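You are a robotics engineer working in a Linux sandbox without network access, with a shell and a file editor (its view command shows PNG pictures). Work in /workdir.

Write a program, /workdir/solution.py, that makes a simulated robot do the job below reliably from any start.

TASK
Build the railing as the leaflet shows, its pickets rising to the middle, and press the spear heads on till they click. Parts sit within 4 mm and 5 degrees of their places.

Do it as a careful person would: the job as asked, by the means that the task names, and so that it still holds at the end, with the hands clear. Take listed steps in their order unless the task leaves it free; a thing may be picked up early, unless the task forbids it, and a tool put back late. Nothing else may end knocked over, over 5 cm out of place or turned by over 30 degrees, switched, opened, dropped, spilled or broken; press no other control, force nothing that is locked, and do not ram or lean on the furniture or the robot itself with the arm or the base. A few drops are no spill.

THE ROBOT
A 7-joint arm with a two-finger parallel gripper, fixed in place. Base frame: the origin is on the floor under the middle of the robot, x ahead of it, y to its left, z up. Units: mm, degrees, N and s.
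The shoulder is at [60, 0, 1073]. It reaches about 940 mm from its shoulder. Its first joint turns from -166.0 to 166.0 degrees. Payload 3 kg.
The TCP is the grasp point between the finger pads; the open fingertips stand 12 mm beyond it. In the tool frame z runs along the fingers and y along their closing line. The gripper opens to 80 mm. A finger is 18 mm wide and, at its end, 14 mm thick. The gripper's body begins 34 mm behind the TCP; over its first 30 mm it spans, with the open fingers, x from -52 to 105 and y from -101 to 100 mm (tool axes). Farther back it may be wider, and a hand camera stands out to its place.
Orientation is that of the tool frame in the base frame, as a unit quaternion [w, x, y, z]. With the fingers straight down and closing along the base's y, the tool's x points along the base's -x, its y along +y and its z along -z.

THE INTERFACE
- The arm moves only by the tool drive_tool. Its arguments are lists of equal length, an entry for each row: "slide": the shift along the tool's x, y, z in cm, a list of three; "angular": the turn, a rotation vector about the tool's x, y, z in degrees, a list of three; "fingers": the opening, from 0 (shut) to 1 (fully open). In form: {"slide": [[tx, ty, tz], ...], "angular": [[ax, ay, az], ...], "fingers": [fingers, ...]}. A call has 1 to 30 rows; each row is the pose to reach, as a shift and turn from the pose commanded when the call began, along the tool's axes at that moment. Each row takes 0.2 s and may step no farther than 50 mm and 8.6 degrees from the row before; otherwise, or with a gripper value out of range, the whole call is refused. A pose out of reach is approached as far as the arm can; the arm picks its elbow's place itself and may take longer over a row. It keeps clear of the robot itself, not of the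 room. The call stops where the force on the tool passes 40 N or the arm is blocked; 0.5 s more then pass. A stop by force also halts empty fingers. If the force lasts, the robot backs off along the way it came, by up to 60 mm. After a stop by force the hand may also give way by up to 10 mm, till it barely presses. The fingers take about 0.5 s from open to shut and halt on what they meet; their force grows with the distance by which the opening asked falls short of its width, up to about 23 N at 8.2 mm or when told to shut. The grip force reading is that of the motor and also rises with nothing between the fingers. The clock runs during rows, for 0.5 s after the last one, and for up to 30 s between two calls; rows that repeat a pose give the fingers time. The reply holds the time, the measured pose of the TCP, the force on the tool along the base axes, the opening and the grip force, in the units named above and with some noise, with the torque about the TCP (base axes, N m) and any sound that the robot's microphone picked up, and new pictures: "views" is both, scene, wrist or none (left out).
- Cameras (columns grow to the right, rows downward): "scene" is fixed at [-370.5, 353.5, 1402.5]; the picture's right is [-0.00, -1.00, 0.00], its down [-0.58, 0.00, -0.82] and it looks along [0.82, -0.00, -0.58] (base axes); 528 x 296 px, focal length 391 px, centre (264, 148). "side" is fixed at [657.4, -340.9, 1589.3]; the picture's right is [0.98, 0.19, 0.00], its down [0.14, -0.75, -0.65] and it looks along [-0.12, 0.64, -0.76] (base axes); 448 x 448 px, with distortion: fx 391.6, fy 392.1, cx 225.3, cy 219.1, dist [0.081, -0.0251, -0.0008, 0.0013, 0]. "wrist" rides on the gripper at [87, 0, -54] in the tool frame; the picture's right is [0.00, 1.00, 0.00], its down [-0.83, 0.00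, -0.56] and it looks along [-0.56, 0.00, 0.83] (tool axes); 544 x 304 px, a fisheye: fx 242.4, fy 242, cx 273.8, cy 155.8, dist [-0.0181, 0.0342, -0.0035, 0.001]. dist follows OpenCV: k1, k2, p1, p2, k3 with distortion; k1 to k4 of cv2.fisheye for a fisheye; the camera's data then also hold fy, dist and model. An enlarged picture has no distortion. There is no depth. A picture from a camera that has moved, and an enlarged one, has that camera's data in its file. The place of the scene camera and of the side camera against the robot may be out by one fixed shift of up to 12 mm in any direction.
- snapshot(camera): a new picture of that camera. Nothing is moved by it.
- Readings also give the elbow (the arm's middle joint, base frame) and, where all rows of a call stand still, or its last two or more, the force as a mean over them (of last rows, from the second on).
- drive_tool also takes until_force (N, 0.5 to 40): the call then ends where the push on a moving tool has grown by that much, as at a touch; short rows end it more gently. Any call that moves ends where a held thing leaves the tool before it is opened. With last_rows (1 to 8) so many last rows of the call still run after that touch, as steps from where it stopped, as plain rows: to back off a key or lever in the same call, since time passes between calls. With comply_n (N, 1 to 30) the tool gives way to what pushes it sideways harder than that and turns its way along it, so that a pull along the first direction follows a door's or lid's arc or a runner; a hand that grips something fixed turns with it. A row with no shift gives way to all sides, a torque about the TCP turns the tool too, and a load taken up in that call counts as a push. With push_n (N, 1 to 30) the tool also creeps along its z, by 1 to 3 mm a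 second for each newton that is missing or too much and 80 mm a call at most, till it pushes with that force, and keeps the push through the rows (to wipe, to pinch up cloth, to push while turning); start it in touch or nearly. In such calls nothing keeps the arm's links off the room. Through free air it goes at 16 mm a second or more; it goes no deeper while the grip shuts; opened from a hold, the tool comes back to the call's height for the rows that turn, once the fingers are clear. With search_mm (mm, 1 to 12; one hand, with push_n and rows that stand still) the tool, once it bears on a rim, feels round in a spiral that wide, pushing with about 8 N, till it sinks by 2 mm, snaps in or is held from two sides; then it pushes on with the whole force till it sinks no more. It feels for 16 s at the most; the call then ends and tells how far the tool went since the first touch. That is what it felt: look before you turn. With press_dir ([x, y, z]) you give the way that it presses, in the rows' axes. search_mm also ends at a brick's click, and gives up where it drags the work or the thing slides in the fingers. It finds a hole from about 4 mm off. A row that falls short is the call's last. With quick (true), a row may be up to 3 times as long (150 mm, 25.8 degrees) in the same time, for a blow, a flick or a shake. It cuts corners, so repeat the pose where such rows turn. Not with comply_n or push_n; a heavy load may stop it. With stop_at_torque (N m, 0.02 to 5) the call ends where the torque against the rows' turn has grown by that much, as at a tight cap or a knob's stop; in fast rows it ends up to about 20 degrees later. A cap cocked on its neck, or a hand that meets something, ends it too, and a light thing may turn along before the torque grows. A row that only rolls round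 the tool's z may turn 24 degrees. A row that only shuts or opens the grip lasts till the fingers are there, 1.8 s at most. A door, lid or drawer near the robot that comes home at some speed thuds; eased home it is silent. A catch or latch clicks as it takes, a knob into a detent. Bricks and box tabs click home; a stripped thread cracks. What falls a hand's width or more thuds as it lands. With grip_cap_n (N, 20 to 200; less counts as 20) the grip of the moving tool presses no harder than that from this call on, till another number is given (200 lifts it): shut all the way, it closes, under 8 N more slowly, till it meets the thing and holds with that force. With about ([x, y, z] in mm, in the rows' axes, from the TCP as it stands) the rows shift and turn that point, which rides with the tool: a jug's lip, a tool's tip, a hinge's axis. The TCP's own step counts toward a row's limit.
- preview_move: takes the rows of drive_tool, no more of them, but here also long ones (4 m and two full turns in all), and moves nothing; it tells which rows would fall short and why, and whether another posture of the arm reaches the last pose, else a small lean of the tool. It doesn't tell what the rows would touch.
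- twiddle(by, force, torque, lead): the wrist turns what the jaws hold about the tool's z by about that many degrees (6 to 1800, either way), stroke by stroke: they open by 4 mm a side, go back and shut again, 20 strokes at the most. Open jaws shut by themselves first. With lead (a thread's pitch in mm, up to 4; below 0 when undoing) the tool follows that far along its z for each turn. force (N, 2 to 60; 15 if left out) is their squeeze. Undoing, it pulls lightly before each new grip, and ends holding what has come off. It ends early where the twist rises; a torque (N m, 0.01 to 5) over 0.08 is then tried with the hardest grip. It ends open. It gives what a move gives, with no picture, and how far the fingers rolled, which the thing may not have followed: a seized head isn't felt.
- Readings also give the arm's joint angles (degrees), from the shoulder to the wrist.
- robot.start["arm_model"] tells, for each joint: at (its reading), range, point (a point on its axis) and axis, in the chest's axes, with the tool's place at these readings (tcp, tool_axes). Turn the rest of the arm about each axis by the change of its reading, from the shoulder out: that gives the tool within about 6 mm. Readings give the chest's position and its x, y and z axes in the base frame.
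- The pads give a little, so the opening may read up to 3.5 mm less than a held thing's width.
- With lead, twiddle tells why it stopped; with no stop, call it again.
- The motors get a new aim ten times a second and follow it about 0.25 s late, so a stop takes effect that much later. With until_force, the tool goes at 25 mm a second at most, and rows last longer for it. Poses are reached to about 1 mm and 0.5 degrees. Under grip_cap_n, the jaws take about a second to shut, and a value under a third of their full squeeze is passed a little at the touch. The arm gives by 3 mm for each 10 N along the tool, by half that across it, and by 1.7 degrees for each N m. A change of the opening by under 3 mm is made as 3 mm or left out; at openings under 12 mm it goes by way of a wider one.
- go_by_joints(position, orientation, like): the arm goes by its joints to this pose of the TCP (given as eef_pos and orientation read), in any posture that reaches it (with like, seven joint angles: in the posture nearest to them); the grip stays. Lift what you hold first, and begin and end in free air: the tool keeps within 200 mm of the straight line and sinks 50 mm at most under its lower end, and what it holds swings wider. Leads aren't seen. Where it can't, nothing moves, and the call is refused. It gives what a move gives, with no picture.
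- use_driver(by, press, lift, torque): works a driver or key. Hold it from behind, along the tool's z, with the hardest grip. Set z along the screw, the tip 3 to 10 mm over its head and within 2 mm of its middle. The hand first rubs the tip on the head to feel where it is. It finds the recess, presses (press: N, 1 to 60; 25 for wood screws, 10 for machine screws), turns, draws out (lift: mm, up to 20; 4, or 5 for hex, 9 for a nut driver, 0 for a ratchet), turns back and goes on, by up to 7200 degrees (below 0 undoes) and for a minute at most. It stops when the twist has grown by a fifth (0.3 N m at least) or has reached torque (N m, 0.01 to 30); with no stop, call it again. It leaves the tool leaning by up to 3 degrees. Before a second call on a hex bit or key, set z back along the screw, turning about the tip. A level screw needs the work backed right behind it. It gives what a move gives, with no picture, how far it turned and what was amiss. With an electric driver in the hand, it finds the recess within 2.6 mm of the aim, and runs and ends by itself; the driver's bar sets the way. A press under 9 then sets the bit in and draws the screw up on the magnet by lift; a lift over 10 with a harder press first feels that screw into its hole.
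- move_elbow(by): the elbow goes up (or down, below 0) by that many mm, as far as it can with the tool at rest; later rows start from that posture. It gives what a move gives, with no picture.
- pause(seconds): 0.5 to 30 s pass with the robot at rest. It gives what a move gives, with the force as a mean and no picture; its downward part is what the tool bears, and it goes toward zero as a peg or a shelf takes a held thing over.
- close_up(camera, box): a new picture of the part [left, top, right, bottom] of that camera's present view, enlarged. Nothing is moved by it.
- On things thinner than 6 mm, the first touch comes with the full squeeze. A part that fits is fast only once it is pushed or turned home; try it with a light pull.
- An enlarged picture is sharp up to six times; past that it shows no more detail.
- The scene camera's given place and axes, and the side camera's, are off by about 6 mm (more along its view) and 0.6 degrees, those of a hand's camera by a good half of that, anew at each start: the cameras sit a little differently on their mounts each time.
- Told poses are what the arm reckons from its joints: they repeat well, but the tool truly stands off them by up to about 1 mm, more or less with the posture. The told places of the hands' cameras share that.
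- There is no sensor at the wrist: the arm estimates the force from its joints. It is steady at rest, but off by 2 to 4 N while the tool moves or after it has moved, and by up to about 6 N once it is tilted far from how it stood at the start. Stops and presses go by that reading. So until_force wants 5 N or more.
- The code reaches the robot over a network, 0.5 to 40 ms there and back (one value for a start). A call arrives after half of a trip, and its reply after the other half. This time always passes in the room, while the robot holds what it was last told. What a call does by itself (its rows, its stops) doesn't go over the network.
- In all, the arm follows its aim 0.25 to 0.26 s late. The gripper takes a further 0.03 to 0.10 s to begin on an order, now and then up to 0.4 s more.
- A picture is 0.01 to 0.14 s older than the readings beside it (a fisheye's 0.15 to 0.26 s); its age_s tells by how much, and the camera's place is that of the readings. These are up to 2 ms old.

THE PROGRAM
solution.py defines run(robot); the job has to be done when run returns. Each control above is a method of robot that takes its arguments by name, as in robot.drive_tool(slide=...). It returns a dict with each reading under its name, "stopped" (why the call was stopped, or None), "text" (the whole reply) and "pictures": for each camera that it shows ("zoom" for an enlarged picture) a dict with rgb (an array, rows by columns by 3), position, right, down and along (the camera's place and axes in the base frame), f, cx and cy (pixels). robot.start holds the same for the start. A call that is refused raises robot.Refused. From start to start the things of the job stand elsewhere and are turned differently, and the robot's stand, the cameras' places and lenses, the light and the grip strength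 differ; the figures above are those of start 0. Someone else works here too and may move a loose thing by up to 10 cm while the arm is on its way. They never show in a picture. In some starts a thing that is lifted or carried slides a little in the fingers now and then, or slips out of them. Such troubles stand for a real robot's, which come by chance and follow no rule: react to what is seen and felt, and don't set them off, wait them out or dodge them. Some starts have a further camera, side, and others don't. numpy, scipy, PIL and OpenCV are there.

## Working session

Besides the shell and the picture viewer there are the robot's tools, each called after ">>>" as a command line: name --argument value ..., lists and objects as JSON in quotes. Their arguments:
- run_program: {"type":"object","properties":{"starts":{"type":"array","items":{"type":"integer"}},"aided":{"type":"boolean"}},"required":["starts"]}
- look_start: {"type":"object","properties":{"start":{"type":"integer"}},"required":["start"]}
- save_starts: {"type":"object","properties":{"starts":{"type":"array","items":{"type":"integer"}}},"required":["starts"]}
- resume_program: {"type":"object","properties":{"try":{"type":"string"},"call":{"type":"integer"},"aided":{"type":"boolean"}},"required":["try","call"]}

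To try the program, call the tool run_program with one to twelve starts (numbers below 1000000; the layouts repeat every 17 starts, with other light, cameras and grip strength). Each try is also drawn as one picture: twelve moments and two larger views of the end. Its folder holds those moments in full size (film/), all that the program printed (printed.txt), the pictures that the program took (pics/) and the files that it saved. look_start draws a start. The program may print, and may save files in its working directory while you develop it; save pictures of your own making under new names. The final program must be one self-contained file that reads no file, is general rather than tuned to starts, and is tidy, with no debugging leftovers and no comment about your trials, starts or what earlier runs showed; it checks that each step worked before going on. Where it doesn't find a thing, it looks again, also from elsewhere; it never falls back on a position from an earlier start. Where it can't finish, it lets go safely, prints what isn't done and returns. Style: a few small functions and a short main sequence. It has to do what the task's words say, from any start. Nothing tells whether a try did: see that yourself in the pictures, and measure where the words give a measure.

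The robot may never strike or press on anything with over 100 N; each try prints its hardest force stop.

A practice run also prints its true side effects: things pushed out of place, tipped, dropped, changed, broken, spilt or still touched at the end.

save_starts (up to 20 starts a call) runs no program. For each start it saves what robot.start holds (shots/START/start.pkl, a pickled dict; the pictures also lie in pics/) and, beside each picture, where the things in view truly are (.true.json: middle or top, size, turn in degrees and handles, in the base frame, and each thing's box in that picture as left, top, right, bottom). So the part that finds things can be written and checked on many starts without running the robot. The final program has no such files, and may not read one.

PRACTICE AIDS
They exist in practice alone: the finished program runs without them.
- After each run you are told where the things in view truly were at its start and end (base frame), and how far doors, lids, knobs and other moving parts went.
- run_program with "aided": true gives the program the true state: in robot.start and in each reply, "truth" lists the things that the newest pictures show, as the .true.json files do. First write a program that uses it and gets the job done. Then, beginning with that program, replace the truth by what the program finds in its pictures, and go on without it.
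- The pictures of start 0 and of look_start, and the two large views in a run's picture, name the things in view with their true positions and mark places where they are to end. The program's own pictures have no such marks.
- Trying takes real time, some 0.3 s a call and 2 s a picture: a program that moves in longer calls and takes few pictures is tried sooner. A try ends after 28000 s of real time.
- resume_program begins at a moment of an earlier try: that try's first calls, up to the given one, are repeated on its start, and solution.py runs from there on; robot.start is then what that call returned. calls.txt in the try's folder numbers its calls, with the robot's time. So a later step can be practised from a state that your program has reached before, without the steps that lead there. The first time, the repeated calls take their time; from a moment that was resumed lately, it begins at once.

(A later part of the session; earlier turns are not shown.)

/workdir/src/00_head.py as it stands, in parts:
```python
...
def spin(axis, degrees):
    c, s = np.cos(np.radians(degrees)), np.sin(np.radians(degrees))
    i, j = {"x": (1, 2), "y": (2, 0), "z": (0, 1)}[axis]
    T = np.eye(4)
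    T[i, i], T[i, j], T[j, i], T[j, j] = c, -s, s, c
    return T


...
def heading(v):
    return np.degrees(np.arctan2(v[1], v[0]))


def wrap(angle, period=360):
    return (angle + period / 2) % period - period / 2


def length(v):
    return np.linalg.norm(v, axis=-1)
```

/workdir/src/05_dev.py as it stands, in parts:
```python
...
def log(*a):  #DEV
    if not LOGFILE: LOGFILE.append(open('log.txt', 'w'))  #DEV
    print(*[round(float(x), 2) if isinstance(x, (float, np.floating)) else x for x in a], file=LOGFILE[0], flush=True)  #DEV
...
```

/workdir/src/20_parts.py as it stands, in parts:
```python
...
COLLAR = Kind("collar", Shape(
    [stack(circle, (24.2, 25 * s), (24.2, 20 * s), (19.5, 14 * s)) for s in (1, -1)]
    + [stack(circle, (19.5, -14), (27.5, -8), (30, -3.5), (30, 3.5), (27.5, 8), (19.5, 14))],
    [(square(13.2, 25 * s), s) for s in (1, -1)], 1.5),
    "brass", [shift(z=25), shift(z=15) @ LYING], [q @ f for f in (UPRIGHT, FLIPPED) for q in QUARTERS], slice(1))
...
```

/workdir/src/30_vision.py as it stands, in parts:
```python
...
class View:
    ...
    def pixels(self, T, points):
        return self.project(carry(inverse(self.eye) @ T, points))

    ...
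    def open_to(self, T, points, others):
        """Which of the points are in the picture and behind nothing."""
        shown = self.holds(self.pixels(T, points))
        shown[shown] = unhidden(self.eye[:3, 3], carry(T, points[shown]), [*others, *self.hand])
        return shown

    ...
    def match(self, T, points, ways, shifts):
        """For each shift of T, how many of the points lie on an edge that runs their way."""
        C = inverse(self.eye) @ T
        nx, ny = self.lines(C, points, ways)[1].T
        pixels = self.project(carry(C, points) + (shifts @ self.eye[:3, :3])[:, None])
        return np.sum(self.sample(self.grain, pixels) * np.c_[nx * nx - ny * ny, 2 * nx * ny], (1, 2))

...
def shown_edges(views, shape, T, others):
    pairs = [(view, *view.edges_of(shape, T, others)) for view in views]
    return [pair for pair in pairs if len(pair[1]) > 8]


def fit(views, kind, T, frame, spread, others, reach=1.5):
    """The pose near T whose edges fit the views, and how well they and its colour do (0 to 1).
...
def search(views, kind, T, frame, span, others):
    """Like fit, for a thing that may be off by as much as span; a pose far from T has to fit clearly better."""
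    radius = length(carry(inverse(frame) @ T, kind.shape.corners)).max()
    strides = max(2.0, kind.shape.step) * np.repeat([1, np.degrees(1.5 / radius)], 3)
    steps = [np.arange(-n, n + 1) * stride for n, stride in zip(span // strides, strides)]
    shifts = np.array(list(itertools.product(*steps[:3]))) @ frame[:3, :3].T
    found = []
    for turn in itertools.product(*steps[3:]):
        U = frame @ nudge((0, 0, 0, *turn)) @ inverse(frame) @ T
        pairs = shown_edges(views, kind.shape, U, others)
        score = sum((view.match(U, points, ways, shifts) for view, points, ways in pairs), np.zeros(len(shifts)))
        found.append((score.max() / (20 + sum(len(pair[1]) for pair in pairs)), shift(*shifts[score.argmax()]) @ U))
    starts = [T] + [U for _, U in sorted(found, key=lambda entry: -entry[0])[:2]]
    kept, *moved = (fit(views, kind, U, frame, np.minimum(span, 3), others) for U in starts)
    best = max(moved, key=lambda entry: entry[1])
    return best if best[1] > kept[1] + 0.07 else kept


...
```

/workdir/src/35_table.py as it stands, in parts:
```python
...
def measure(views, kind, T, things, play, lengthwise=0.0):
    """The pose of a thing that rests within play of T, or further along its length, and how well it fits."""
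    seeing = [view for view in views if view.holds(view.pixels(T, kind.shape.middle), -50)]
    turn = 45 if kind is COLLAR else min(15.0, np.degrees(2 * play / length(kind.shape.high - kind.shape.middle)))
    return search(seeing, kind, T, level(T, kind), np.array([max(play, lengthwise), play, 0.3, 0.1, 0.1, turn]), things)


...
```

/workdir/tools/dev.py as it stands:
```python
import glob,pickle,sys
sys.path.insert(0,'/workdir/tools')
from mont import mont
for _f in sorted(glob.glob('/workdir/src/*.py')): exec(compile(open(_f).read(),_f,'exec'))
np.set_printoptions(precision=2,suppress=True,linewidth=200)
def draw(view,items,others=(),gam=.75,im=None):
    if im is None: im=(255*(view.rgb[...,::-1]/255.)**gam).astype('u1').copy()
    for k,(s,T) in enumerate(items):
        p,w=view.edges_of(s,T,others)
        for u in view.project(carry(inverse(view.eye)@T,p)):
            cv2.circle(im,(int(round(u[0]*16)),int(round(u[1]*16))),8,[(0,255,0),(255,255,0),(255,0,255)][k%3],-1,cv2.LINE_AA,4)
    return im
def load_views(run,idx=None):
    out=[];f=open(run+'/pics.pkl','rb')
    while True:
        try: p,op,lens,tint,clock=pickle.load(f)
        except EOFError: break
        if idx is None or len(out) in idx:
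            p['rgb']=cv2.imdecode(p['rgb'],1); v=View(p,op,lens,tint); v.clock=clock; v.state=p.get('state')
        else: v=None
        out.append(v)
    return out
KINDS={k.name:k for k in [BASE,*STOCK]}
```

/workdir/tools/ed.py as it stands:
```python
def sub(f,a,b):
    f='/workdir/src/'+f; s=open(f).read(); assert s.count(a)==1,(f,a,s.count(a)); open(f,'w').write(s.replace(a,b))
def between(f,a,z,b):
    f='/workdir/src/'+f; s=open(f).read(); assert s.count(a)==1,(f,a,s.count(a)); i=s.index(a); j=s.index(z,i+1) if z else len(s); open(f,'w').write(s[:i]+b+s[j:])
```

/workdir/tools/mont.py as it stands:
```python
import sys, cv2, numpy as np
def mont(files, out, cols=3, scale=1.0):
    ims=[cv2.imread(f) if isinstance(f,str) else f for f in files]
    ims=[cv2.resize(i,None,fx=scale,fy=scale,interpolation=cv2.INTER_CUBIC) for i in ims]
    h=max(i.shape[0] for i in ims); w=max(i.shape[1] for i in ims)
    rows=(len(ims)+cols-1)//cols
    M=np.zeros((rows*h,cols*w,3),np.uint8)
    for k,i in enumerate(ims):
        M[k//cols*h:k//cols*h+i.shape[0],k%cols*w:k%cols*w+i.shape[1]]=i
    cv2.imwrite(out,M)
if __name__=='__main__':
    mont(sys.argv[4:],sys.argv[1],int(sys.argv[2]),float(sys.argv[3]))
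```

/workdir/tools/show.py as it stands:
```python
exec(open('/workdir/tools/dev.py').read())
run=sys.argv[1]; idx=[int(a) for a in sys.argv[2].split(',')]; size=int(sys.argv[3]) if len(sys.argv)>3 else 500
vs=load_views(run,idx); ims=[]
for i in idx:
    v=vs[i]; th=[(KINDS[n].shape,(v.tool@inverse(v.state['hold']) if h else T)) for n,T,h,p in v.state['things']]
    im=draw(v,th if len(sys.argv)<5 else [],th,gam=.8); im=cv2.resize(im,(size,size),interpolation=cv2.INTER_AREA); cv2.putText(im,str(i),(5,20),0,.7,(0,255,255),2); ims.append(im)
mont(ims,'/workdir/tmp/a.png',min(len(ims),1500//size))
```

View /workdir/tmp/a.png

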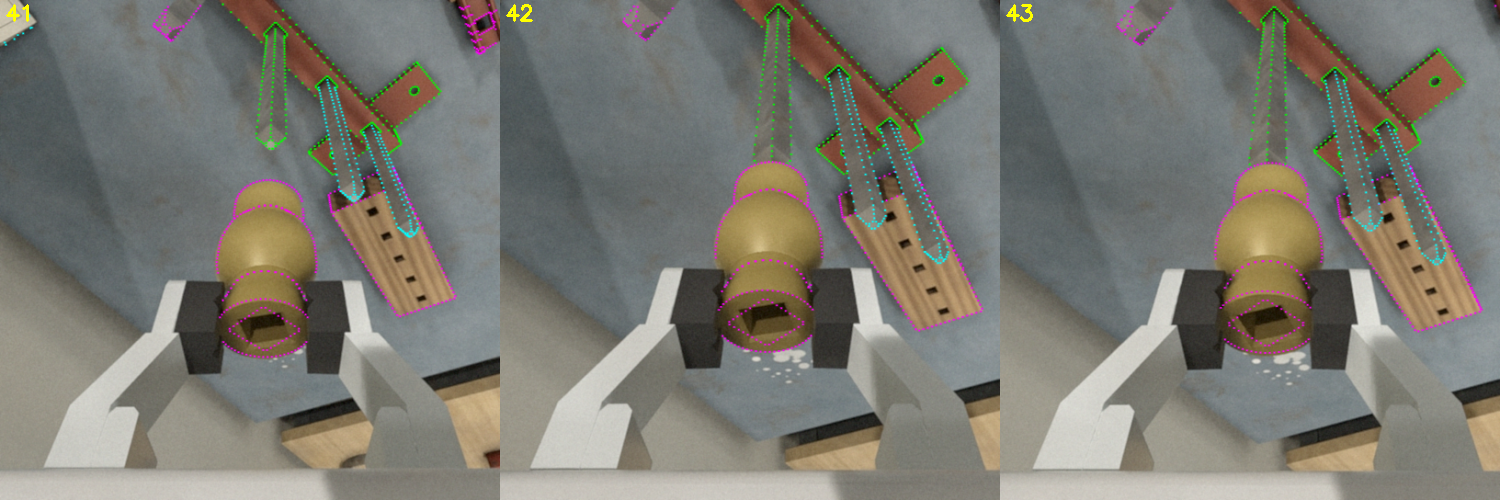

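```bash
cd /workdir; export OMP_NUM_THREADS=1 OPENBLAS_NUM_THREADS=1; python - <<'E'
exec(open('/workdir/tools/ed.py').read())
sub('30_vision.py','''    return best if best[1] > kept[1] + 0.07 else kept
''','''    T, support = best if best[1] > kept[1] + 0.07 else kept
    if kind is COLLAR:
        return fit(views, kind, turned_by_hole(views, T, others), frame, np.minimum(span, 3), others)
    return T, support


def turned_by_hole(views, T, others):
    """A collar's pose, turned about its axis till its square hole lies where the views show it."""
    def score(U):
        return sum(view.match(U, points[hole], ways[hole], np.zeros((1, 3)))[0]
                   for view, points, ways in shown_edges(views, HOLE, U, [(COLLAR.shape, U), *others]))
    return max((T @ spin("z", yaw) for yaw in sorted(np.arange(-45, 45, 1.5), key=abs)), key=score)
''')
s=open('/workdir/src/30_vision.py').read()
s=s.replace('''    def score(U):
        return sum(view.match(U, points[hole], ways[hole], np.zeros((1, 3)))[0]
                   for view, points, ways in shown_edges(views, HOLE, U, [(COLLAR.shape, U), *others]))
    return max((T @ spin("z", yaw) for yaw in sorted(np.arange(-45, 45, 1.5), key=abs)), key=score)
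''','''    shape = COLLAR.shape
    hole = length(shape.points[:, :2]) < 9.5

    def score(U):
        shown = [(view, view.open_to(U, shape.points[hole], [(shape, U), *others])) for view in views]
        return sum(view.match(U, shape.points[hole][mask], shape.ways[hole][mask], np.zeros((1, 3)))[0] for view, mask in shown)

    return max((T @ spin("z", yaw) for yaw in sorted(np.arange(-45, 45, 1.5), key=abs)), key=score)
''')
open('/workdir/src/30_vision.py','w').write(s)
sub('35_table.py','turn = 45 if kind is COLLAR else min(','turn = min(')
E
cat > exp/c1.py <<'E'
exec(open('/workdir/tools/dev.py').read())
import time
for run in sys.argv[1:]:
    idx={};last=None
    for l in open(run+'/log.txt'):
        if l.startswith('   pic'): last=int(l.split()[1])
        if l.startswith(('  held collar','  locate collar')) and len(idx)<12: idx[last]=l.split()[0]
    vs=load_views(run,list(idx)); line=run[-2:]
    for i,what in idx.items():
        v=vs[i]; th=[(KINDS[n],v.tool@inverse(v.state['hold']) if h else T,h) for n,T,h,p in v.state['things']]
        if what=='held': k=[j for j,t in enumerate(th) if t[2]][0]
        else: k=min([j for j,t in enumerate(th) if t[0] is COLLAR],key=lambda j:length(v.pixels(th[j][1],np.zeros(3))-v.size/2))
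        others=[(t[0].shape,t[1]) for j,t in enumerate(th) if j!=k]; T0=th[k][1]; t0=time.time()
        T,s=search([v],COLLAR,T0,v.tool,np.array([8,.3,8,.2,6,.2]),others) if what=='held' else measure([v],COLLAR,T0,others,8)
        c=[t for t in v.state['truth'] if 'collar' in t['name'] and length(T[:3,3]-t['centre'])<10]
        if c: line+=f" | {what[0]}{i} {s:.2f} {wrap(heading(T0[:3,0])-c[0]['yaw'],90):.0f}>{wrap(heading(T[:3,0])-c[0]['yaw'],90):.0f}"
    print(line,f'{time.time()-t0:.1f}',flush=True)
E
python exp/c1.py runs/016_start* runs/017_start6[2-4] > tmp/c1.txt & python exp/c1.py runs/017_start6[5-9] runs/017_start7[013] > tmp/c2.txt; wait; cat tmp/c1.txt tmp/c2.txt
```

```text
51 | l32 0.81 4>0 | h33 0.76 1>-0 | h34 0.80 2>0 | l36 0.82 1>0 | h37 0.90 0>0 | h38 0.93 0>0 | l40 0.86 -14>0 | l41 0.87 2>0 | h42 0.71 8>1 | h43 0.72 8>-1 0.7
59 | l37 0.81 -1>0 | l38 0.84 3>0 | h39 0.79 1>-0 | h40 0.76 1>-0 | l42 0.87 -4>1 | h43 0.77 -3>-1 | h44 0.77 -3>0 | l46 0.86 2>-0 | h47 0.95 -1>-1 | h48 0.96 -0>-0 0.4
60 | l32 0.86 1>-0 | h33 0.75 0>2 | h34 0.72 0>-1 | l36 0.86 2>-0 | h37 0.75 2>0 | h38 0.77 2>0 | l40 0.79 -14>0 | l41 0.81 3>0 | l42 0.80 -2>1 | h43 0.78 2>-1 | h44 0.75 2>-1 0.6
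61 | l37 0.84 2>1 | h38 0.78 1>1 | h39 0.80 1>1 | l41 0.81 -7>-0 | l51 0.84 -7>-0 | l52 0.82 -1>-1 | l53 0.81 4>-0 | l63 0.82 8>-1 | l64 0.83 -2>-0 | l65 0.83 2>0 | h66 0.78 1>-0 | h67 0.75 1>1 0.7
62 | l32 0.93 -43>-0 | l33 0.92 -0>0 | h34 0.84 0>0 | h35 0.87 0>2 | l50 0.84 8>0 | h51 0.71 7>1 | h52 0.73 7>1 | l54 0.76 24>-0 0.7
63 | l11 0.87 -29>0 | l12 0.81 -2>0 | h13 0.93 5>-1 | h14 0.93 5>-1 | l36 0.79 27>-0 | l37 0.79 1>-0 | h38 0.75 7>1 | h39 0.73 7>1 | l41 0.80 -32>0 | l42 0.83 0>1 | h43 0.80 -0>-0 | h44 0.78 0>0 0.6
64 | l45 0.82 -40>1 | l46 0.79 -1>1 | h47 0.70 -6>0 | h48 0.72 -6>-0 | l50 0.83 15>0 | l51 0.86 1>0 | h52 0.77 8>2 | h53 0.77 8>0 0.7
65 | l32 0.81 42>-0 | l33 0.85 -3>-0 | h34 0.62 7>-5 | h35 0.66 7>-2 | l37 0.84 0>-0 | h38 0.81 3>0 | h39 0.79 3>2 | l41 0.92 -29>1 | l42 0.79 1>1 | h43 0.96 0>-1 | h44 0.97 0>0 0.5
66 | l32 0.85 24>-0 | l33 0.85 -0>-0 | l43 0.84 25>0 | l44 0.82 0>0 | h45 0.73 -0>1 | h46 0.77 -0>1 | l48 0.89 -23>0 | l49 0.93 1>0 | h50 0.79 -8>1 | h51 0.80 -8>-1 | l53 0.94 38>-0 | l54 0.93 -3>0 0.6
67 | l32 0.78 28>-0 | l33 0.78 -1>-0 | h34 0.75 -0>1 | h35 0.74 0>2 | l50 0.79 -33>-0 | l51 0.81 2>-0 | h52 0.75 6>-2 | h53 0.72 6>-1 0.6
69 | l11 0.95 37>0 | l12 0.96 3>0 | h13 0.84 -0>-0 | h14 0.83 0>0 | l36 0.84 -34>0 | l37 0.82 1>-0 | h38 0.74 0>0 | h39 0.76 -0>1 | l41 0.85 -0>-0 | h42 0.71 -0>1 | h43 0.71 -0>1 | l45 0.82 40>0 0.8
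70 | l42 0.81 -18>1 | l52 0.84 7>0 | h53 0.69 6>-7 | h54 0.71 7>-4 | l56 0.81 8>0 | h57 0.68 6>-1 | h58 0.67 6>0 | l60 0.93 -25>0 | l61 0.93 0>0 | h62 0.96 -0>-0 | h63 0.97 0>0 0.7
71 | l39 0.81 -26>0 | h40 0.77 -25>-1 | h41 0.78 -25>1 | h42 0.76 -25>-3 | h43 0.77 -25>-1 | h44 0.79 -26>-2 | h45 0.78 -26>-0 | h46 0.77 -25>0 | h47 0.78 -25>1 | h48 0.78 -25>0 | l58 0.83 -24>1 | h59 0.74 -25>-3 0.7
73 | l11 0.81 5>-0 | h12 0.96 3>-0 | h13 0.96 2>-1 | l36 0.83 3>0 | h37 0.80 2>0 | h38 0.80 1>-0 | l40 0.87 32>0 | h41 0.76 32>2 | h42 0.78 32>2 | h43 0.80 24>0 | h44 0.80 24>-2 | h45 0.80 24>0 0.7
```

```bash
cd /workdir; export OMP_NUM_THREADS=1 OPENBLAS_NUM_THREADS=1; awk '/pic 67 /{f=1} /pic 72 /{f=0} f' runs/017_start63/log.txt | cut -c1-230; echo;  awk '/pic 84 /{f=1} /pic 88 /{f=0} f' runs/017_start63/log.txt | cut -c1-230; rm -f tmp/a.png; python tools/show.py runs/017_start63 69,70,71,84,86,87
```

```text
   pic 67 f 1155.1
  base 0.96 [-0.12 -0.2  -0.01 -0.    0.    0.04]
  sits ring 0.66 [ 1.16  0.9  -1.24  0.54 -0.82 -0.01] TRUE [-0.3  2.5  0.1] tilt 90
transfer ring grip 0 0.57 0.59 tops 65 160.8 goal [-32.    0.  118.2]
   mv 355 773.9 [719.5 364.1 925.3] err [-0.33  0.11  0.    0.01  0.07  0.03] F [-0.8, 0.9, -1.3] gap 79.8 0.1 q [26 50 -1 63 16 72 68] 
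   mv 356 775.7 [719.2 364.4 865.1] err [ 0.03  0.09  0.31  0.02  0.08 -0.08] F [0.0, 1.2, -0.4] gap 79.8 0.1 q [26 54 -1 65 16 66 66] 
   pic 68 f 1181.5
  locate ring 0.85 [ 0.23  0.03 -1.6  -0.   -0.59  0.  ] TRUE [-0.1  1.7 -1. ] tilt 90
   mv 359 782.2 [717.2 363.1 865. ] err [-0.63 -0.49  0.14  0.   -0.13 -0.05] F [-1.4, 0.8, 0.2] gap 23.6 0.0 q [26 54 -1 66 16 65 67]  mean force: [-0.96, 0.61, 0.51]
   mv 360 786.1 [717.7 364.1 800.7] err [-0.05  0.55 -0.4   0.   -0.13 -0.05] F [0.1, -0.6, 1.9] gap 23.6 0.2 q [26 60  0 64 17 61 66] 
   mv 361 788.4 [717.6 364.  800.8] err [-0.04  0.41 -0.49 -0.04 -0.24 -0.05] F [0.3, -0.6, 1.9] gap 11.4 34.3 q [26 60  0 64 17 61 66]  mean force: [0.21, -0.6, 1.92]
   mv 362 790.5 [717.6 364.  820.1] err [-0.22  0.41  0.18 -0.04 -0.24 -0.05] F [0.2, -0.1, 0.0] gap 11.4 34.0 q [26 58  0 65 17 62 66] 
   mv 363 792.5 [717.3 363.4 864.7] err [-0.56 -0.21  0.47  0.11 -0.18 -0.03] F [-0.6, 0.6, -0.2] gap 11.4 34.2 q [26 54 -1 66 16 65 67] 
   mv 364 798.5 [ 553.1  462.8 1106.4] err [-0.43 -0.18  0.47  0.24  0.    0.42] F [0.5, 2.4, -1.2] gap 11.4 34.7 q [ 38  23   4  83   9  76 -96] 
   mv 365 800.3 [ 553.2  462.2 1046.4] err [ 0.06  0.17  0.39  0.08  0.04 -0.19] F [0.7, -0.4, 0.1] gap 11.4 34.1 q [ 37  24   4  89   9  68 -98] 
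   pic 69 f 402.3
  held ring 0.86 [-0.48  0.05  3.09 -0.02 -0.    0.01] TRUE [1.6 0.  1.6] tilt 90
  base 0.84 [ 0.19 -0.32 -0.07 -0.    0.   -0.06]
   mv 368 806.3 [ 553.2  462.3 1011.5] err [ 0.39  0.16 -0.73  0.09  0.04 -0.23] F [0.6, 1.6, -0.3] gap 11.4 33.5 q [ 37  26   4  92   9  63 -98] 
   pic 70 f 453.5
  held ring 0.83 [-0.02  0.02  0.03 -0.02  0.    0.01] TRUE [ 1.3 -0.1  2.3] tilt 90
  base 0.97 [-0.12 -0.02 -0.04 -0.    0.    0.07]
  lower ring low 32.34 rise 115.8
   mv 371 811.9 [ 553.5  463.3 1004.9] err [-0.35 -0.51  0.15  0.11  0.04 -0.2 ] F [-0.2, 0.3, 0.7] gap 11.4 34.3 q [ 37  26   4  92   9  63 -98] 
   mv 372 814.7 [553.4 463.2 990.8] err [-0.33 -0.37  0.25  0.11  0.04 -0.2 ] F [1.3, -0.1, -1.1] gap 11.4 34.0 q [ 37  27   5  93   9  61 -98] 
   mv 373 819.1 [552.9 462.8 915.3] err [-0.4   0.27  0.3  -0.18  0.17  0.08] F [0.6, -0.2, 1.1] gap 11.4 33.8 q [  38   32    3   96   10   53 -100] 
   mv 374 821.1 [552.9 462.8 915.1] err [-0.36  0.27  0.5  -0.18  0.17  0.08] F [0.6, -0.2, 1.4] gap 23.6 0.0 q [  38   32    3   96   10   53 -100]  mean force: [0.63, -0.21, 1.37] heard: thud
   mv 375 823.8 [ 552.9  463.  1043.6] err [-0.51  0.13  0.48 -0.18  0.17  0.08] F [0.3, 0.5, 0.3] gap 23.6 0.1 q [ 37  24   4  89   9  68 -97] 
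   mv 376 826.2 [ 552.8  463.1 1043.2] err [-0.58  0.12  0.9  -0.18  0.17  0.08] F [0.2, 0.5, 0.3] gap 80.2 0.1 q [ 37  25   4  89   9  68 -97]  mean force: [0.2, 0.46, 0.3]
   pic 71 f 1045.5
  base 0.0 [ 0.  0.  0. -0. -0. -0.]
  sits ring 0.56 [ 0.09  0.07 -0.14 -0.3  -1.29 -0.  ] TRUE [-41.7  46.3  -0.8] tilt 90
   mv 379 835.2 [ 354.5  424.3 1076.6] err [-0.64  0.15 -0.26 -0.04 -0.11 -0.05] F [1.8, 0.7, 0.3] gap 80.2 0.0 q [ 56 -14   2 139 -25  37  56] 

   pic 84 f 1083.7
  locate ring 0.55 [ -2.25   2.26   0.06  -0.    -0.   -13.05] TRUE [-1.   1.  -0.5] tilt 180
   mv 419 956.6 [494.8 413.7 908.8] err [-0.16 -0.66  0.26 -0.22  0.29 -0.14] F [4.0, 0.8, 1.4] gap 61.9 0.1 q [  46   17   -4  126 -104   19  -54]  mean force: [3.71, 0.58, 1.22]
   mv 420 963.9 [494.7 413.3 756.4] err [-0.26 -0.3   0.07 -0.37  0.28 -0.08] F [0.3, -0.5, 3.8] gap 61.9 0.0 q [  45   38    0  116 -127   26  -29] 
   mv 421 966.0 [494.6 413.3 756.3] err [-0.4  -0.33  0.08 -0.36  0.17 -0.07] F [0.7, -0.6, 3.7] gap 50.9 34.6 q [  45   38    0  116 -127   26  -29]  mean force: [0.6, -0.57, 3.69]
   mv 422 967.8 [495.  412.7 775.9] err [-0.52  0.36  0.52 -0.36  0.17 -0.07] F [2.5, -2.3, 1.2] gap 50.9 34.0 q [  45   36   -1  118 -125   25  -31] 
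   mv 423 970.9 [494.5 413.5 908.4] err [-0.69 -0.55  0.3  -0.21  0.18 -0.13] F [1.2, -1.2, 0.9] gap 50.9 34.5 q [  46   18   -3  126 -104   19  -54] 
   mv 424 972.8 [494.1 412.5 968.3] err [-0.    0.65  0.22  0.01 -0.03  0.01] F [2.4, 0.2, 0.5] gap 50.9 33.3 q [ 45  10  -3 129 -91  18 -69] 
   mv 425 977.2 [ 542.4  457.9 1035.9] err [ 0.11 -0.25 -0.6   0.02 -0.05 -0.37] F [3.1, -0.6, 3.9] gap 50.9 33.9 q [  60   17   -6  120 -112   59   58] 
   pic 85 f 354.5
  held ring 0.78 [-3.1   0.03  1.13 -0.    0.   -0.  ] TRUE [-0.  -0.7  0.6] tilt 89
  base 0.0 [ 0.  0.  0. -0. -0. -0.]
   mv 428 983.1 [543.3 461.3 986. ] err [-0.31  0.14  0.12 -0.09 -0.16 -0.38] F [1.8, -1.4, 3.3] gap 50.9 33.9 q [  60   23   -5  119 -114   61   63] 
   pic 86 f 349.8
  held ring 0.78 [ 0.03  0.02  0.02 -0.    0.   -0.  ] TRUE [-0.6 -0.5  0.5] tilt 90
  base 0.0 [ 0.  0.  0. -0. -0. -0.]
  lower ring low 37.27 rise 115.8
   mv 431 988.4 [543.7 460.7 980.7] err [ 0.47 -0.46  0.25 -0.01  0.21  0.06] F [1.8, -1.5, 2.9] gap 50.9 34.2 q [  60   23   -5  119 -114   62   64] 
   mv 432 991.0 [543.6 460.7 966.4] err [ 0.51 -0.15  0.19 -0.01  0.21  0.06] F [2.1, 0.2, 3.1] gap 50.9 33.8 q [  60   25   -5  118 -114   62   65] 
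   mv 433 995.0 [543.7 461.4 895.4] err [-0.13  0.38  0.35 -0.01  0.21  0.06] F [1.5, -0.9, 2.8] gap 50.9 33.7 q [  60   34   -4  116 -116   65   71] 
   mv 434 997.1 [543.7 461.3 895.5] err [-0.04  0.27  0.34 -0.01  0.21  0.06] F [1.5, -0.9, 2.8] gap 61.9 0.4 q [  60   34   -4  116 -116   65   71]  mean force: [1.49, -0.89, 2.78]
   mv 435 999.8 [ 543.4  461.  1035.3] err [ 0.24  0.12  0.02 -0.01  0.21  0.06] F [2.9, -0.9, 2.3] gap 61.9 0.0 q [  58   17   -4  120 -112   60   58]  heard: thud
   mv 436 1001.9 [ 543.5  461.1 1035.3] err [0.14 0.12 0.12 0.05 0.26 0.12] F [3.2, -0.8, 2.2] gap 80.2 0.0 q [  58   17   -4  120 -112   60   58]  mean force: [3.19, -0.78, 2.17]
   pic 87 f 678.7
  base 0.0 [ 0.  0.  0. -0. -0. -0.]
  sits ring 0.0 [ 0.  0. -0.  0.  0.  0.] TRUE [-42.5  47.4  -0.9] tilt 90
   mv 439 1007.6 [ 498.6  417.3 1011.8] err [ 0.07 -0.31 -0.1  -0.12 -0.07 -0.1 ] F [1.8, -1.2, 2.5] gap 80.2 0.0 q [ 52   9   0 124 -67  46  51] 
   mv 440 1010.2 [ 467.9  434.9 1057.4] err [-0.33 -0.2   0.11 -0.08  0.11 -0.05] F [0.4, -0.3, 0.7] gap 80.2 0.0 q [ 47   1   1 127 -22  32  45] 
   mv 441 1011.9 [467.4 434.6 997.8] err [ 0.02 -0.31 -0.49  0.03  0.15 -0.05] F [1.5, -0.2, 2.3] gap 80.2 0.1 q [ 46   6   1 130 -28  24  50] 
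```

View /workdir/tmp/a.png

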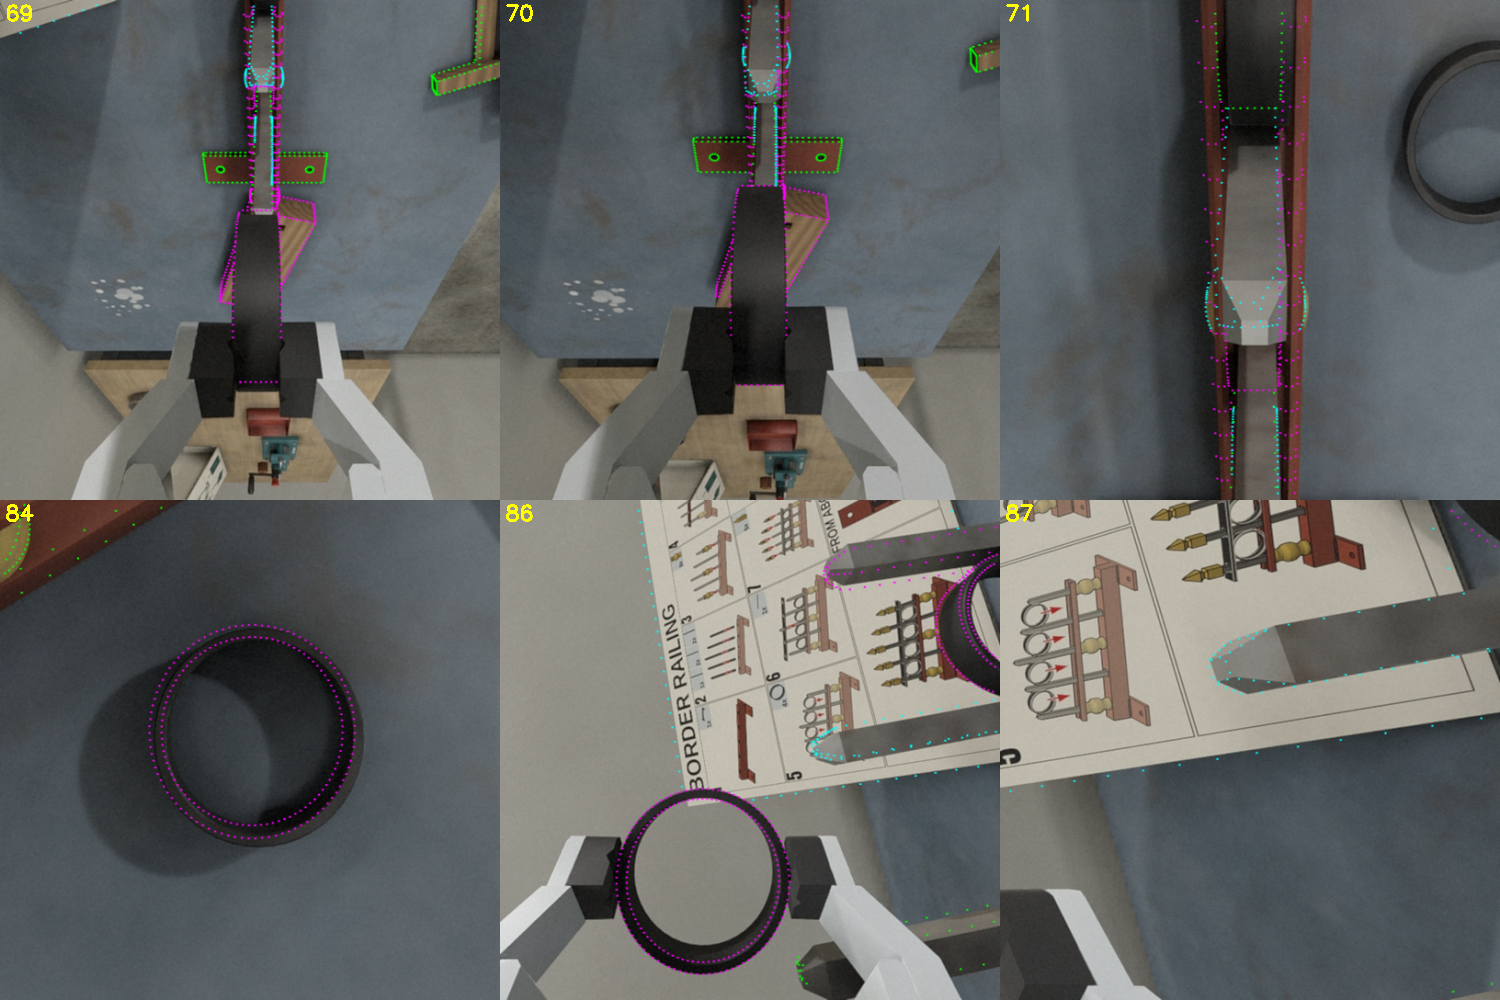

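```bash
cd /workdir; export OMP_NUM_THREADS=1 OPENBLAS_NUM_THREADS=1; awk '/pic 152 /{f=1} /pic 153 /{f=0} f' runs/017_start71/log.txt | cut -c1-200; for s in 64 65 66 67 69 70; do python tools/digest.py runs/017_start$s | grep -v -E "sits .* 0\.[0-3]|thud|held ring|things" | cut -c1-150 | head -30; done; rm -f tmp/a.png; python tools/show.py runs/017_start71 152,166,167
```

```text
   pic 152 f 992.3
  locate spear head 0.52 [ 0.01 -1.04  0.16 -1.04  0.    0.02] 
   mv 805 1928.3 [603.9 456.6 820.4] err [ 0.66  0.04 -0.09  0.06  0.08 -0.01] F [-0.8, 0.9, 0.3] gap 27.8 0.0 q [36 54  1 72 16 66 46]  mean force: [-0.78, 0.81, 0.35]
   mv 806 1932.3 [604.2 456.3 756.2] err [ 0.37 -0.16 -0.41  0.06  0.08 -0.01] F [-0.5, 1.4, 0.1] gap 27.8 0.1 q [36 61  2 69 16 62 45] 
   mv 807 1934.3 [604.2 456.2 756.3] err [ 0.37 -0.25 -0.51  0.06  0.08 -0.01] F [-0.7, 1.4, 0.1] gap 17.0 39.0 q [36 61  2 69 16 62 45]  mean force: [-0.65, 1.3, -0.06]
   mv 808 1936.2 [603.9 456.3 775.5] err [ 0.41 -0.25  0.34  0.06  0.08 -0.01] F [-0.5, 1.1, 0.3] gap 17.0 38.8 q [36 58  2 70 16 64 45] 
   mv 809 1938.3 [604.  456.7 820.7] err [ 0.69  0.16 -0.4   0.04 -0.03 -0.01] F [-0.4, 1.1, 0.4] gap 0.0 30.5 q [35 54  1 72 16 66 46] stopped in row 3: the held thing left the tool; the commanded po
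TROUBLE a spear head slipped out of the fingers
   mv 810 1939.8 [603.5 455.6 821.7] err [-0.12 -0.03 -0.14  0.09  0.07 -0.1 ] F [0.0, 1.3, 0.6] gap 0.0 30.7 q [35 53  1 73 16 66 46] 
   mv 811 1942.3 [603.5 455.6 821.6] err [-0.16 -0.03 -0.05  0.09  0.07 -0.1 ] F [-0.1, 1.4, 0.6] gap 79.9 0.1 q [35 53  1 72 16 66 46]  mean force: [-0.12, 1.38, 0.6]
   mv 812 1945.0 [ 609.2  266.9 1083. ] err [-0.12 -0.04 -0.14  0.13 -0.09  0.02] F [0.6, 0.8, -0.3] gap 79.9 0.0 q [25 14 -2 97  8 75 23] 
   mv 813 1947.7 [ 471.7   76.7 1223.7] err [ 0.26 -0.39 -0.15  0.01 -0.11  0.22] F [0.4, 1.5, 0.2] gap 79.9 0.0 q [ 10 -25   0 122   0  83   0] 
== runs/017_start64
32   locate collar 0.0 [ 0.07  0.37 -0.01 -0.    0.    0.1 ] TRUE [ 49.8 -52.9  -0.2] tilt 0
33   locate collar 0.0 [-0.47  0.75  0.02 -0.   -0.    0.14] TRUE [ 49.1 -53.   -0.2] tilt 0
34   locate collar 0.0 [-0.51 -0.33 -0.01 -0.   -0.   -0.03] TRUE [ 49.8 -53.8  -0.2] tilt 0
35   locate collar 0.0 [-0.68 -0.03 -0.02 -0.   -0.   -0.06] TRUE [ 49.5 -53.7  -0.2] tilt 0
35 call 158 TROUBLE a collar is not where it was
87 transfer spear head grip 18 0.93 4.16 tops 65 65 halt [157.62 550.4  739.37]
112 call 570 end 1462.0 295.17
== runs/017_start65
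47   locate channel rail 0.54 [-0.86 -0.55 -0.08 -0.   -0.02 -0.07] TRUE [0.6 0.4 0.1] tilt 0
48   held channel rail 0.5 [-0.54 -0.01 -2.28  0.    0.61  0.06] TRUE [-0.3  1.7  1. ] tilt 0
49   held channel rail 0.51 [ 0.05  0.09 -0.7  -0.   -0.56 -0.05] TRUE [ 0.5  1.2 -0. ] tilt 0
73 transfer spear head grip 18 0.92 4.14 tops 65 65 halt [599.69  35.08 740.17]
81 call 419 TROUBLE something was in the way to a spear head
95   locate spear head 0.88 [-0.05  0.35  4.7   2.87  0.01 -0.05] TRUE [-0.1  0.9  0.4] tilt 89
104 call 538 TROUBLE a spear head slipped out of the fingers
120 call 602 end 1481.3 283.66
== runs/017_start66
33 call 162 TROUBLE the fingers missed a collar
101 transfer spear head grip 11 0.15 3.27 tops 65 65 halt [495.51 323.16 747.55]
110   sits ring 0.41 [-0.1  -0.47 -1.94  1.07 -0.52 -0.  ] TRUE [-3.3  1.3 -2.1] tilt 90
111 call 577 end 1452.1 292.1
== runs/017_start67
37   locate collar 0.0 [ 0.32 -0.51 -0.    0.   -0.   -0.02] TRUE [38.4 45.2 -0.4] tilt 0
38   locate collar 0.0 [ 0.31 -0.23  0.    0.   -0.    0.19] TRUE [38.4 45.4 -0.4] tilt 0
39   locate collar 0.0 [-0.5   0.11  0.   -0.   -0.   -0.02] TRUE [37.5 45.6 -0.4] tilt 0
40   locate collar 0.05 [-0.36  1.26 -0.01 -0.   -0.   -0.  ] TRUE [37.5 46.8 -0.4] tilt 0
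40 call 188 TROUBLE a collar is not where it was
56 call 257 REFUSED [  43.6   69.2   -5.    52.1  -11.2   25.5 -154.4] [ 13.73  42.38  -1.98  79.35   9.28  52.33 -53.3 ]
57   held collar 0.84 [ 1.53  0.03 -1.67 -0.   -2.09  0.  ] TRUE [ 0.2  0.3 -0.1] tilt 2
73 transfer ring grip 1 0.65 3.26 tops 65 65 halt [ 550.81 -325.54  764.55]
74   locate ring 0.51 [ 0.11  0.02  0.88 -0.    2.27  0.  ] TRUE [ 0.4 -0.2 -1.1] tilt 90
80 transfer ring grip 1 0.65 2.93 tops 65 65 halt [ 550.81 -325.54  764.43]
81   locate ring 0.53 [-0.32  0.03  0.9  -0.    2.28 -0.  ] TRUE [ 0.5 -1.2 -0.9] tilt 90
117 call 603 end 1417.6 433.78
== runs/017_start69
10 transfer collar grip 8 0.64 0.28 tops 65 65 halt [634.69  69.61 764.69]
11 transfer collar grip 10 0.65 0.27 tops 65 65 halt [634.69  69.61 764.69]
78 call 410 REFUSED [  12.    43.9    7.2   92.5   -8.2   44.  -121.7] [ -2.59  10.85  34.57 120.18 151.62  40.72  15.78]
99 call 542 end 1335.5 282.21
== runs/017_start70
19 call 86 TROUBLE a long picket slipped out of the fingers
42 call 195 TROUBLE the fingers missed a collar
61 call 282 REFUSED [ 87.1  64.7  -2.7  62.5 -77.8  24.5 -80.2] [61.15 35.14 -0.72 87.55 -9.74 46.53 -5.03]
66   locate channel rail 0.49 [-0.16 -0.6  -0.08  0.    0.01 -0.14] TRUE [-0.2 -0.4  0.2] tilt 0
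92 transfer spear head grip 18 0.85 4.34 tops 65 65 halt [191.93 544.78 739.48]
99 transfer spear head grip 18 0.95 3.88 tops 65 65 halt [191.93 544.78 739.5 ]
107 call 550 TROUBLE a spear head slipped out of the fingers
126   held spear head 0.77 [ 0.36  0.03 -0.49  0.02 -2.45 -0.05]
130 call 662 end 1617.1 338.18
```

View /workdir/tmp/a.png

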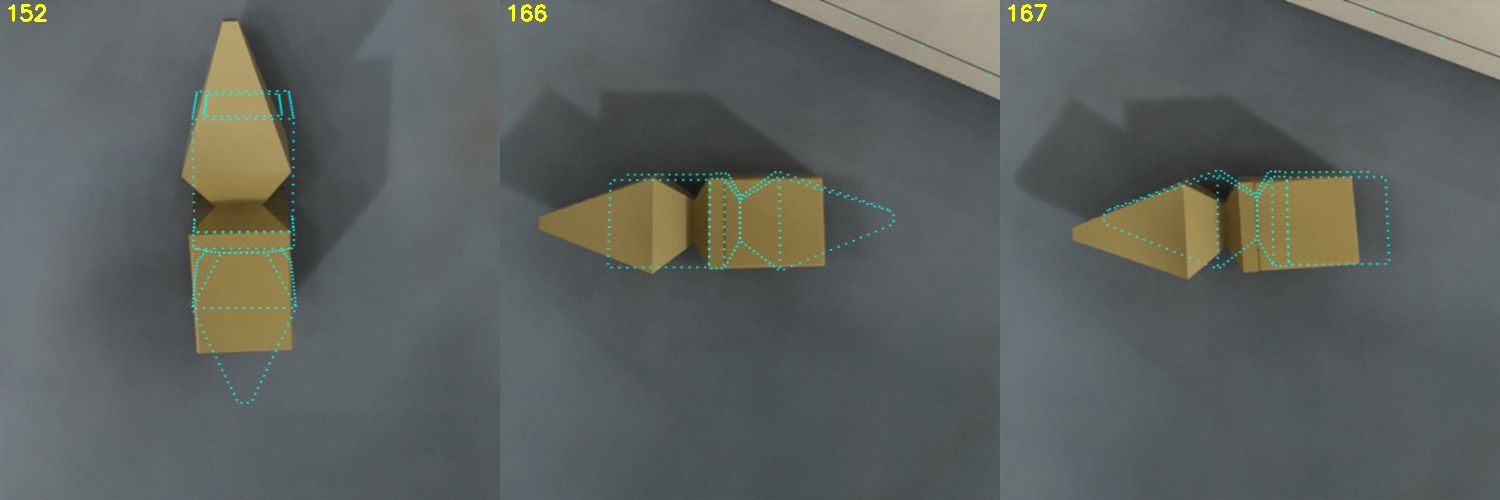

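```bash
cd /workdir; for s in 65 66 70; do echo "== $s"; grep -B9 -E "TROUBLE" runs/017_start$s/log.txt | sed -e 's/ q \[[^]]*\]//' -e 's/mean force.*\]//' | cut -c1-190; done
```

```text
== 65
  sits spear head 0.87 [ 0.19  0.4   0.33  0.06 -0.51  0.23] 
transfer spear head grip 10 0.11 0.32 tops 65 65 goal [ 64.   0. 183.]
   mv 413 972.4 [659.9 334.7 949.6] err [-0.04 -0.39  0.32  0.01  0.09 -0.14] F [0.4, 0.3, -1.9] gap 79.5 0.0 
   mv 414 974.3 [660.  335.  819.9] err [ 0.07 -0.09  0.02  0.01  0.09 -0.14] F [-0.3, 0.2, -2.7] gap 79.5 0.2 
   pic 81 f 823.4
  locate spear head 0.91 [-0.12  0.47  0.41 -0.05  0.01 -0.  ] 
   mv 417 979.6 [659.1 334.8 820.2] err [-0.35 -0.33 -0.21  0.01  0.1   0.27] F [-1.2, 2.2, -3.0] gap 27.7 0.0  
   mv 418 983.6 [659.6 335.2 765.7] err [ -0.32   0.3  -11.    -0.39  -0.01   0.27] F [-0.9, 0.4, -2.4] gap 27.7 0.2 stopped in row 7: the force on the tool changed by as much as was asked; 
   mv 419 985.6 [659.1 335.7 819.7] err [ 0.18  0.39  0.3   0.44 -0.05  0.28] F [-0.1, 0.5, -1.8] gap 27.7 0.2 
TROUBLE something was in the way to a spear head
--
   mv 530 1298.7 [355.8 143.6 820.9] err [ 0.61  0.16  0.    0.1  -0.09  0.06] F [1.4, 2.0, -0.7] gap 80.0 0.1 
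   pic 104 f 826.0
  locate spear head 0.88 [-0.02  0.23 -0.19 -0.12 -0.   -0.  ] 
   mv 533 1305.8 [355.  144.8 820.8] err [ 0.12 -0.28  0.13  0.09 -0.22  0.07] F [-1.0, 1.0, -1.2] gap 28.3 0.0  
   mv 534 1309.8 [354.5 144.7 756. ] err [-0.37 -0.19  0.05  0.09 -0.22  0.07] F [-0.7, 0.7, -0.3] gap 28.3 0.0 
   mv 535 1311.9 [354.4 144.8 756. ] err [-0.47 -0.29  0.03  0.09 -0.22  0.07] F [-0.7, 0.8, -0.4] gap 16.6 34.2  
   mv 536 1313.9 [354.8 144.7 776.6] err [ 0.04 -0.19 -0.48  0.09 -0.09  0.07] F [-0.7, 0.9, -2.5] gap 16.6 34.1 
   mv 537 1316.2 [354.1 144.6 821.1] err [-0.7  -0.09 -0.34 -0.12  0.13 -0.18] F [0.3, 2.0, -1.1] gap 16.6 33.7 
   mv 538 1320.4 [397.1 184.8 808.8] err [-0.03  0.27 -0.3   0.23 -0.02  0.13] F [0.5, -0.8, -1.2] gap 0.0 24.2 the held thing left the tool; the commanded pose is now the measured one stopp
TROUBLE a spear head slipped out of the fingers
== 66
transfer collar grip 29 0.19 1.24 tops 65 189.0 goal [128.   0.  63.]
   mv 155 245.0 [487.5 329.3 856. ] err [ 0.34 -0.38  0.36 -0.1   0.14  0.13] F [0.5, 0.7, 0.6] gap 79.9 0.1 
   pic 33 f 1166.8
  locate collar 0.85 [-0.09  0.33 -0.01 -0.   -0.01 -0.04] TRUE [-1.   0.4 -0.2] tilt 0
   mv 158 247.6 [487.  328.9 856.5] err [-0.14  0.22 -0.3  -0.13 -0.46  0.1 ] F [0.1, 1.4, 0.6] gap 35.3 0.1  
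   mv 159 250.7 [486.6 329.5 791.8] err [-0.78 -0.1  -0.57 -0.13 -0.46 -0.02] F [1.4, 0.6, -0.6] gap 35.3 0.0 
   mv 160 252.1 [486.6 329.5 791.5] err [-0.78 -0.1  -0.27 -0.13 -0.46 -0.02] F [0.8, 0.2, -0.6] gap 0.0 19.2  
   mv 161 253.6 [486.6 329.5 791.5] err [-0.78 -0.1  -0.27 -0.13 -0.46 -0.02] F [0.9, 0.5, -0.6] gap 34.9 0.2  
   mv 162 255.2 [486.9 329.  856.2] err [-0.28  0.19 -0.    0.01 -0.37  0.1 ] F [1.7, 0.3, 0.0] gap 34.9 0.2 
TROUBLE the fingers missed a collar
== 70
transfer long picket grip 0 0.17 0.09 tops 75 71 goal [ 0.  0. 12.]
   mv 79 133.0 [ 230.4  750.4 1015.4] err [ 0.21  0.12  0.01  0.06 -0.04 -0.01] F [0.2, 0.2, 2.9] gap 79.9 0.0 
   pic 19 f 928.2
  locate long picket 0.96 [-0.54 -0.09 -0.01  0.   -0.03  0.26] TRUE [ 0.4 -0.6  0.1] tilt 0
   mv 82 135.8 [ 230.6  750.3 1015.5] err [-0.63 -0.22 -0.    0.06 -0.15 -0.21] F [-0.4, 0.3, 3.0] gap 20.9 0.1  
   mv 83 139.3 [231.1 750.6 941. ] err [-0.05 -0.15 -0.15  0.06 -0.15 -0.21] F [-0.1, 1.5, 2.1] gap 20.9 0.1 
   mv 84 140.6 [231.1 750.6 940.7] err [-0.05 -0.15  0.15  0.06 -0.15 -0.21] F [-0.2, 1.4, 1.8] gap 10.1 29.9  
   mv 85 142.3 [230.6 750.3 981. ] err [-0.63 -0.22 -0.16  0.06 -0.15 -0.21] F [-1.2, -1.4, -2.7] gap 10.1 30.1 
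   mv 86 143.4 [ 230.8  750.7 1015. ] err [-0.23 -0.41  0.5   0.03 -0.04 -0.21] F [-1.4, 0.7, -0.7] gap 0.0 22.6 stopped in row 3: the held thing left the tool; the commanded pose is now the
TROUBLE a long picket slipped out of the fingers
--
transfer collar grip 31 0.29 1.83 tops 65 189.0 goal [128.   0.  63.]
   mv 188 294.6 [174.1 588.7 857.1] err [-0.37 -0.12 -0.34  0.07  0.29 -0.02] F [-1.5, -1.0, 1.5] gap 79.6 0.1 
   pic 42 f 929.9
  locate collar 0.76 [-0.35 -0.12 -0.16  0.01  0.    0.72] TRUE [ 0.  -1.   0.1] tilt 0
   mv 191 297.2 [174.2 588.6 856.9] err [ 0.    0.01 -0.   -0.12 -0.24  0.05] F [-0.1, -0.7, 2.0] gap 34.9 0.0  
   mv 192 300.4 [173.7 588.2 791.8] err [-0.36  0.56 -0.04 -0.12 -0.24  0.05] F [-2.5, 0.0, 2.7] gap 34.9 0.0 
   mv 193 301.7 [173.7 588.1 791.8] err [-0.33  0.65 -0.06 -0.12 -0.24  0.05] F [-2.5, 0.1, 2.7] gap 0.0 23.2  
   mv 194 303.0 [173.7 588.1 791.8] err [-0.33  0.65 -0.06 -0.12 -0.24  0.05] F [-2.4, 0.1, 2.7] gap 34.9 0.1  
   mv 195 304.5 [174.1 588.3 856.2] err [ 0.25  0.33  0.65 -0.1  -0.13  0.05] F [-0.2, -0.4, 1.3] gap 34.9 0.0 
TROUBLE the fingers missed a collar
--
   mv 542 1315.6 [ 589.6  596.3 1077.6] err [ 0.01 -0.24  0.06  0.02  0.    0.01] F [-3.0, -1.9, -0.8] gap 79.9 0.1 
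   mv 543 1319.6 [533.9 172.2 819. ] err [ 0.38 -0.15  0.47  0.15  0.03 -0.09] F [-1.0, 0.7, 3.1] gap 79.9 0.0 
   pic 107 f 1073.6
  locate spear head 0.97 [-0.08 -0.2  -1.04 -0.35  0.    0.01] 
   mv 546 1326.1 [533.3 171.2 819.6] err [ 0.14  0.07 -0.1  -0.32  0.16  0.26] F [-1.3, 1.1, 1.6] gap 28.4 0.0  
   mv 547 1330.0 [533.1 171.  754.4] err [ 0.42  0.14  0.1  -0.32  0.16  0.26] F [-3.3, -0.2, 1.1] gap 28.4 0.0 
   mv 548 1332.2 [533.1 170.9 754.6] err [ 0.5   0.09 -0.11 -0.32  0.16  0.26] F [-3.4, -0.3, 1.1] gap 16.6 29.7  
   mv 549 1334.3 [533.2 171.3 774.7] err [ 0.1   0.21 -0.2  -0.32  0.16  0.26] F [-2.7, -0.7, -1.3] gap 0.0 20.8 stopped in row 3: the held thing left the tool; the commanded pose is now the
   mv 550 1336.3 [533.2 171.3 819.8] err [ 0.1   0.21 -0.3   0.11 -0.13 -0.15] F [-1.3, 0.3, 2.0] gap 0.0 20.4 
TROUBLE a spear head slipped out of the fingers
```

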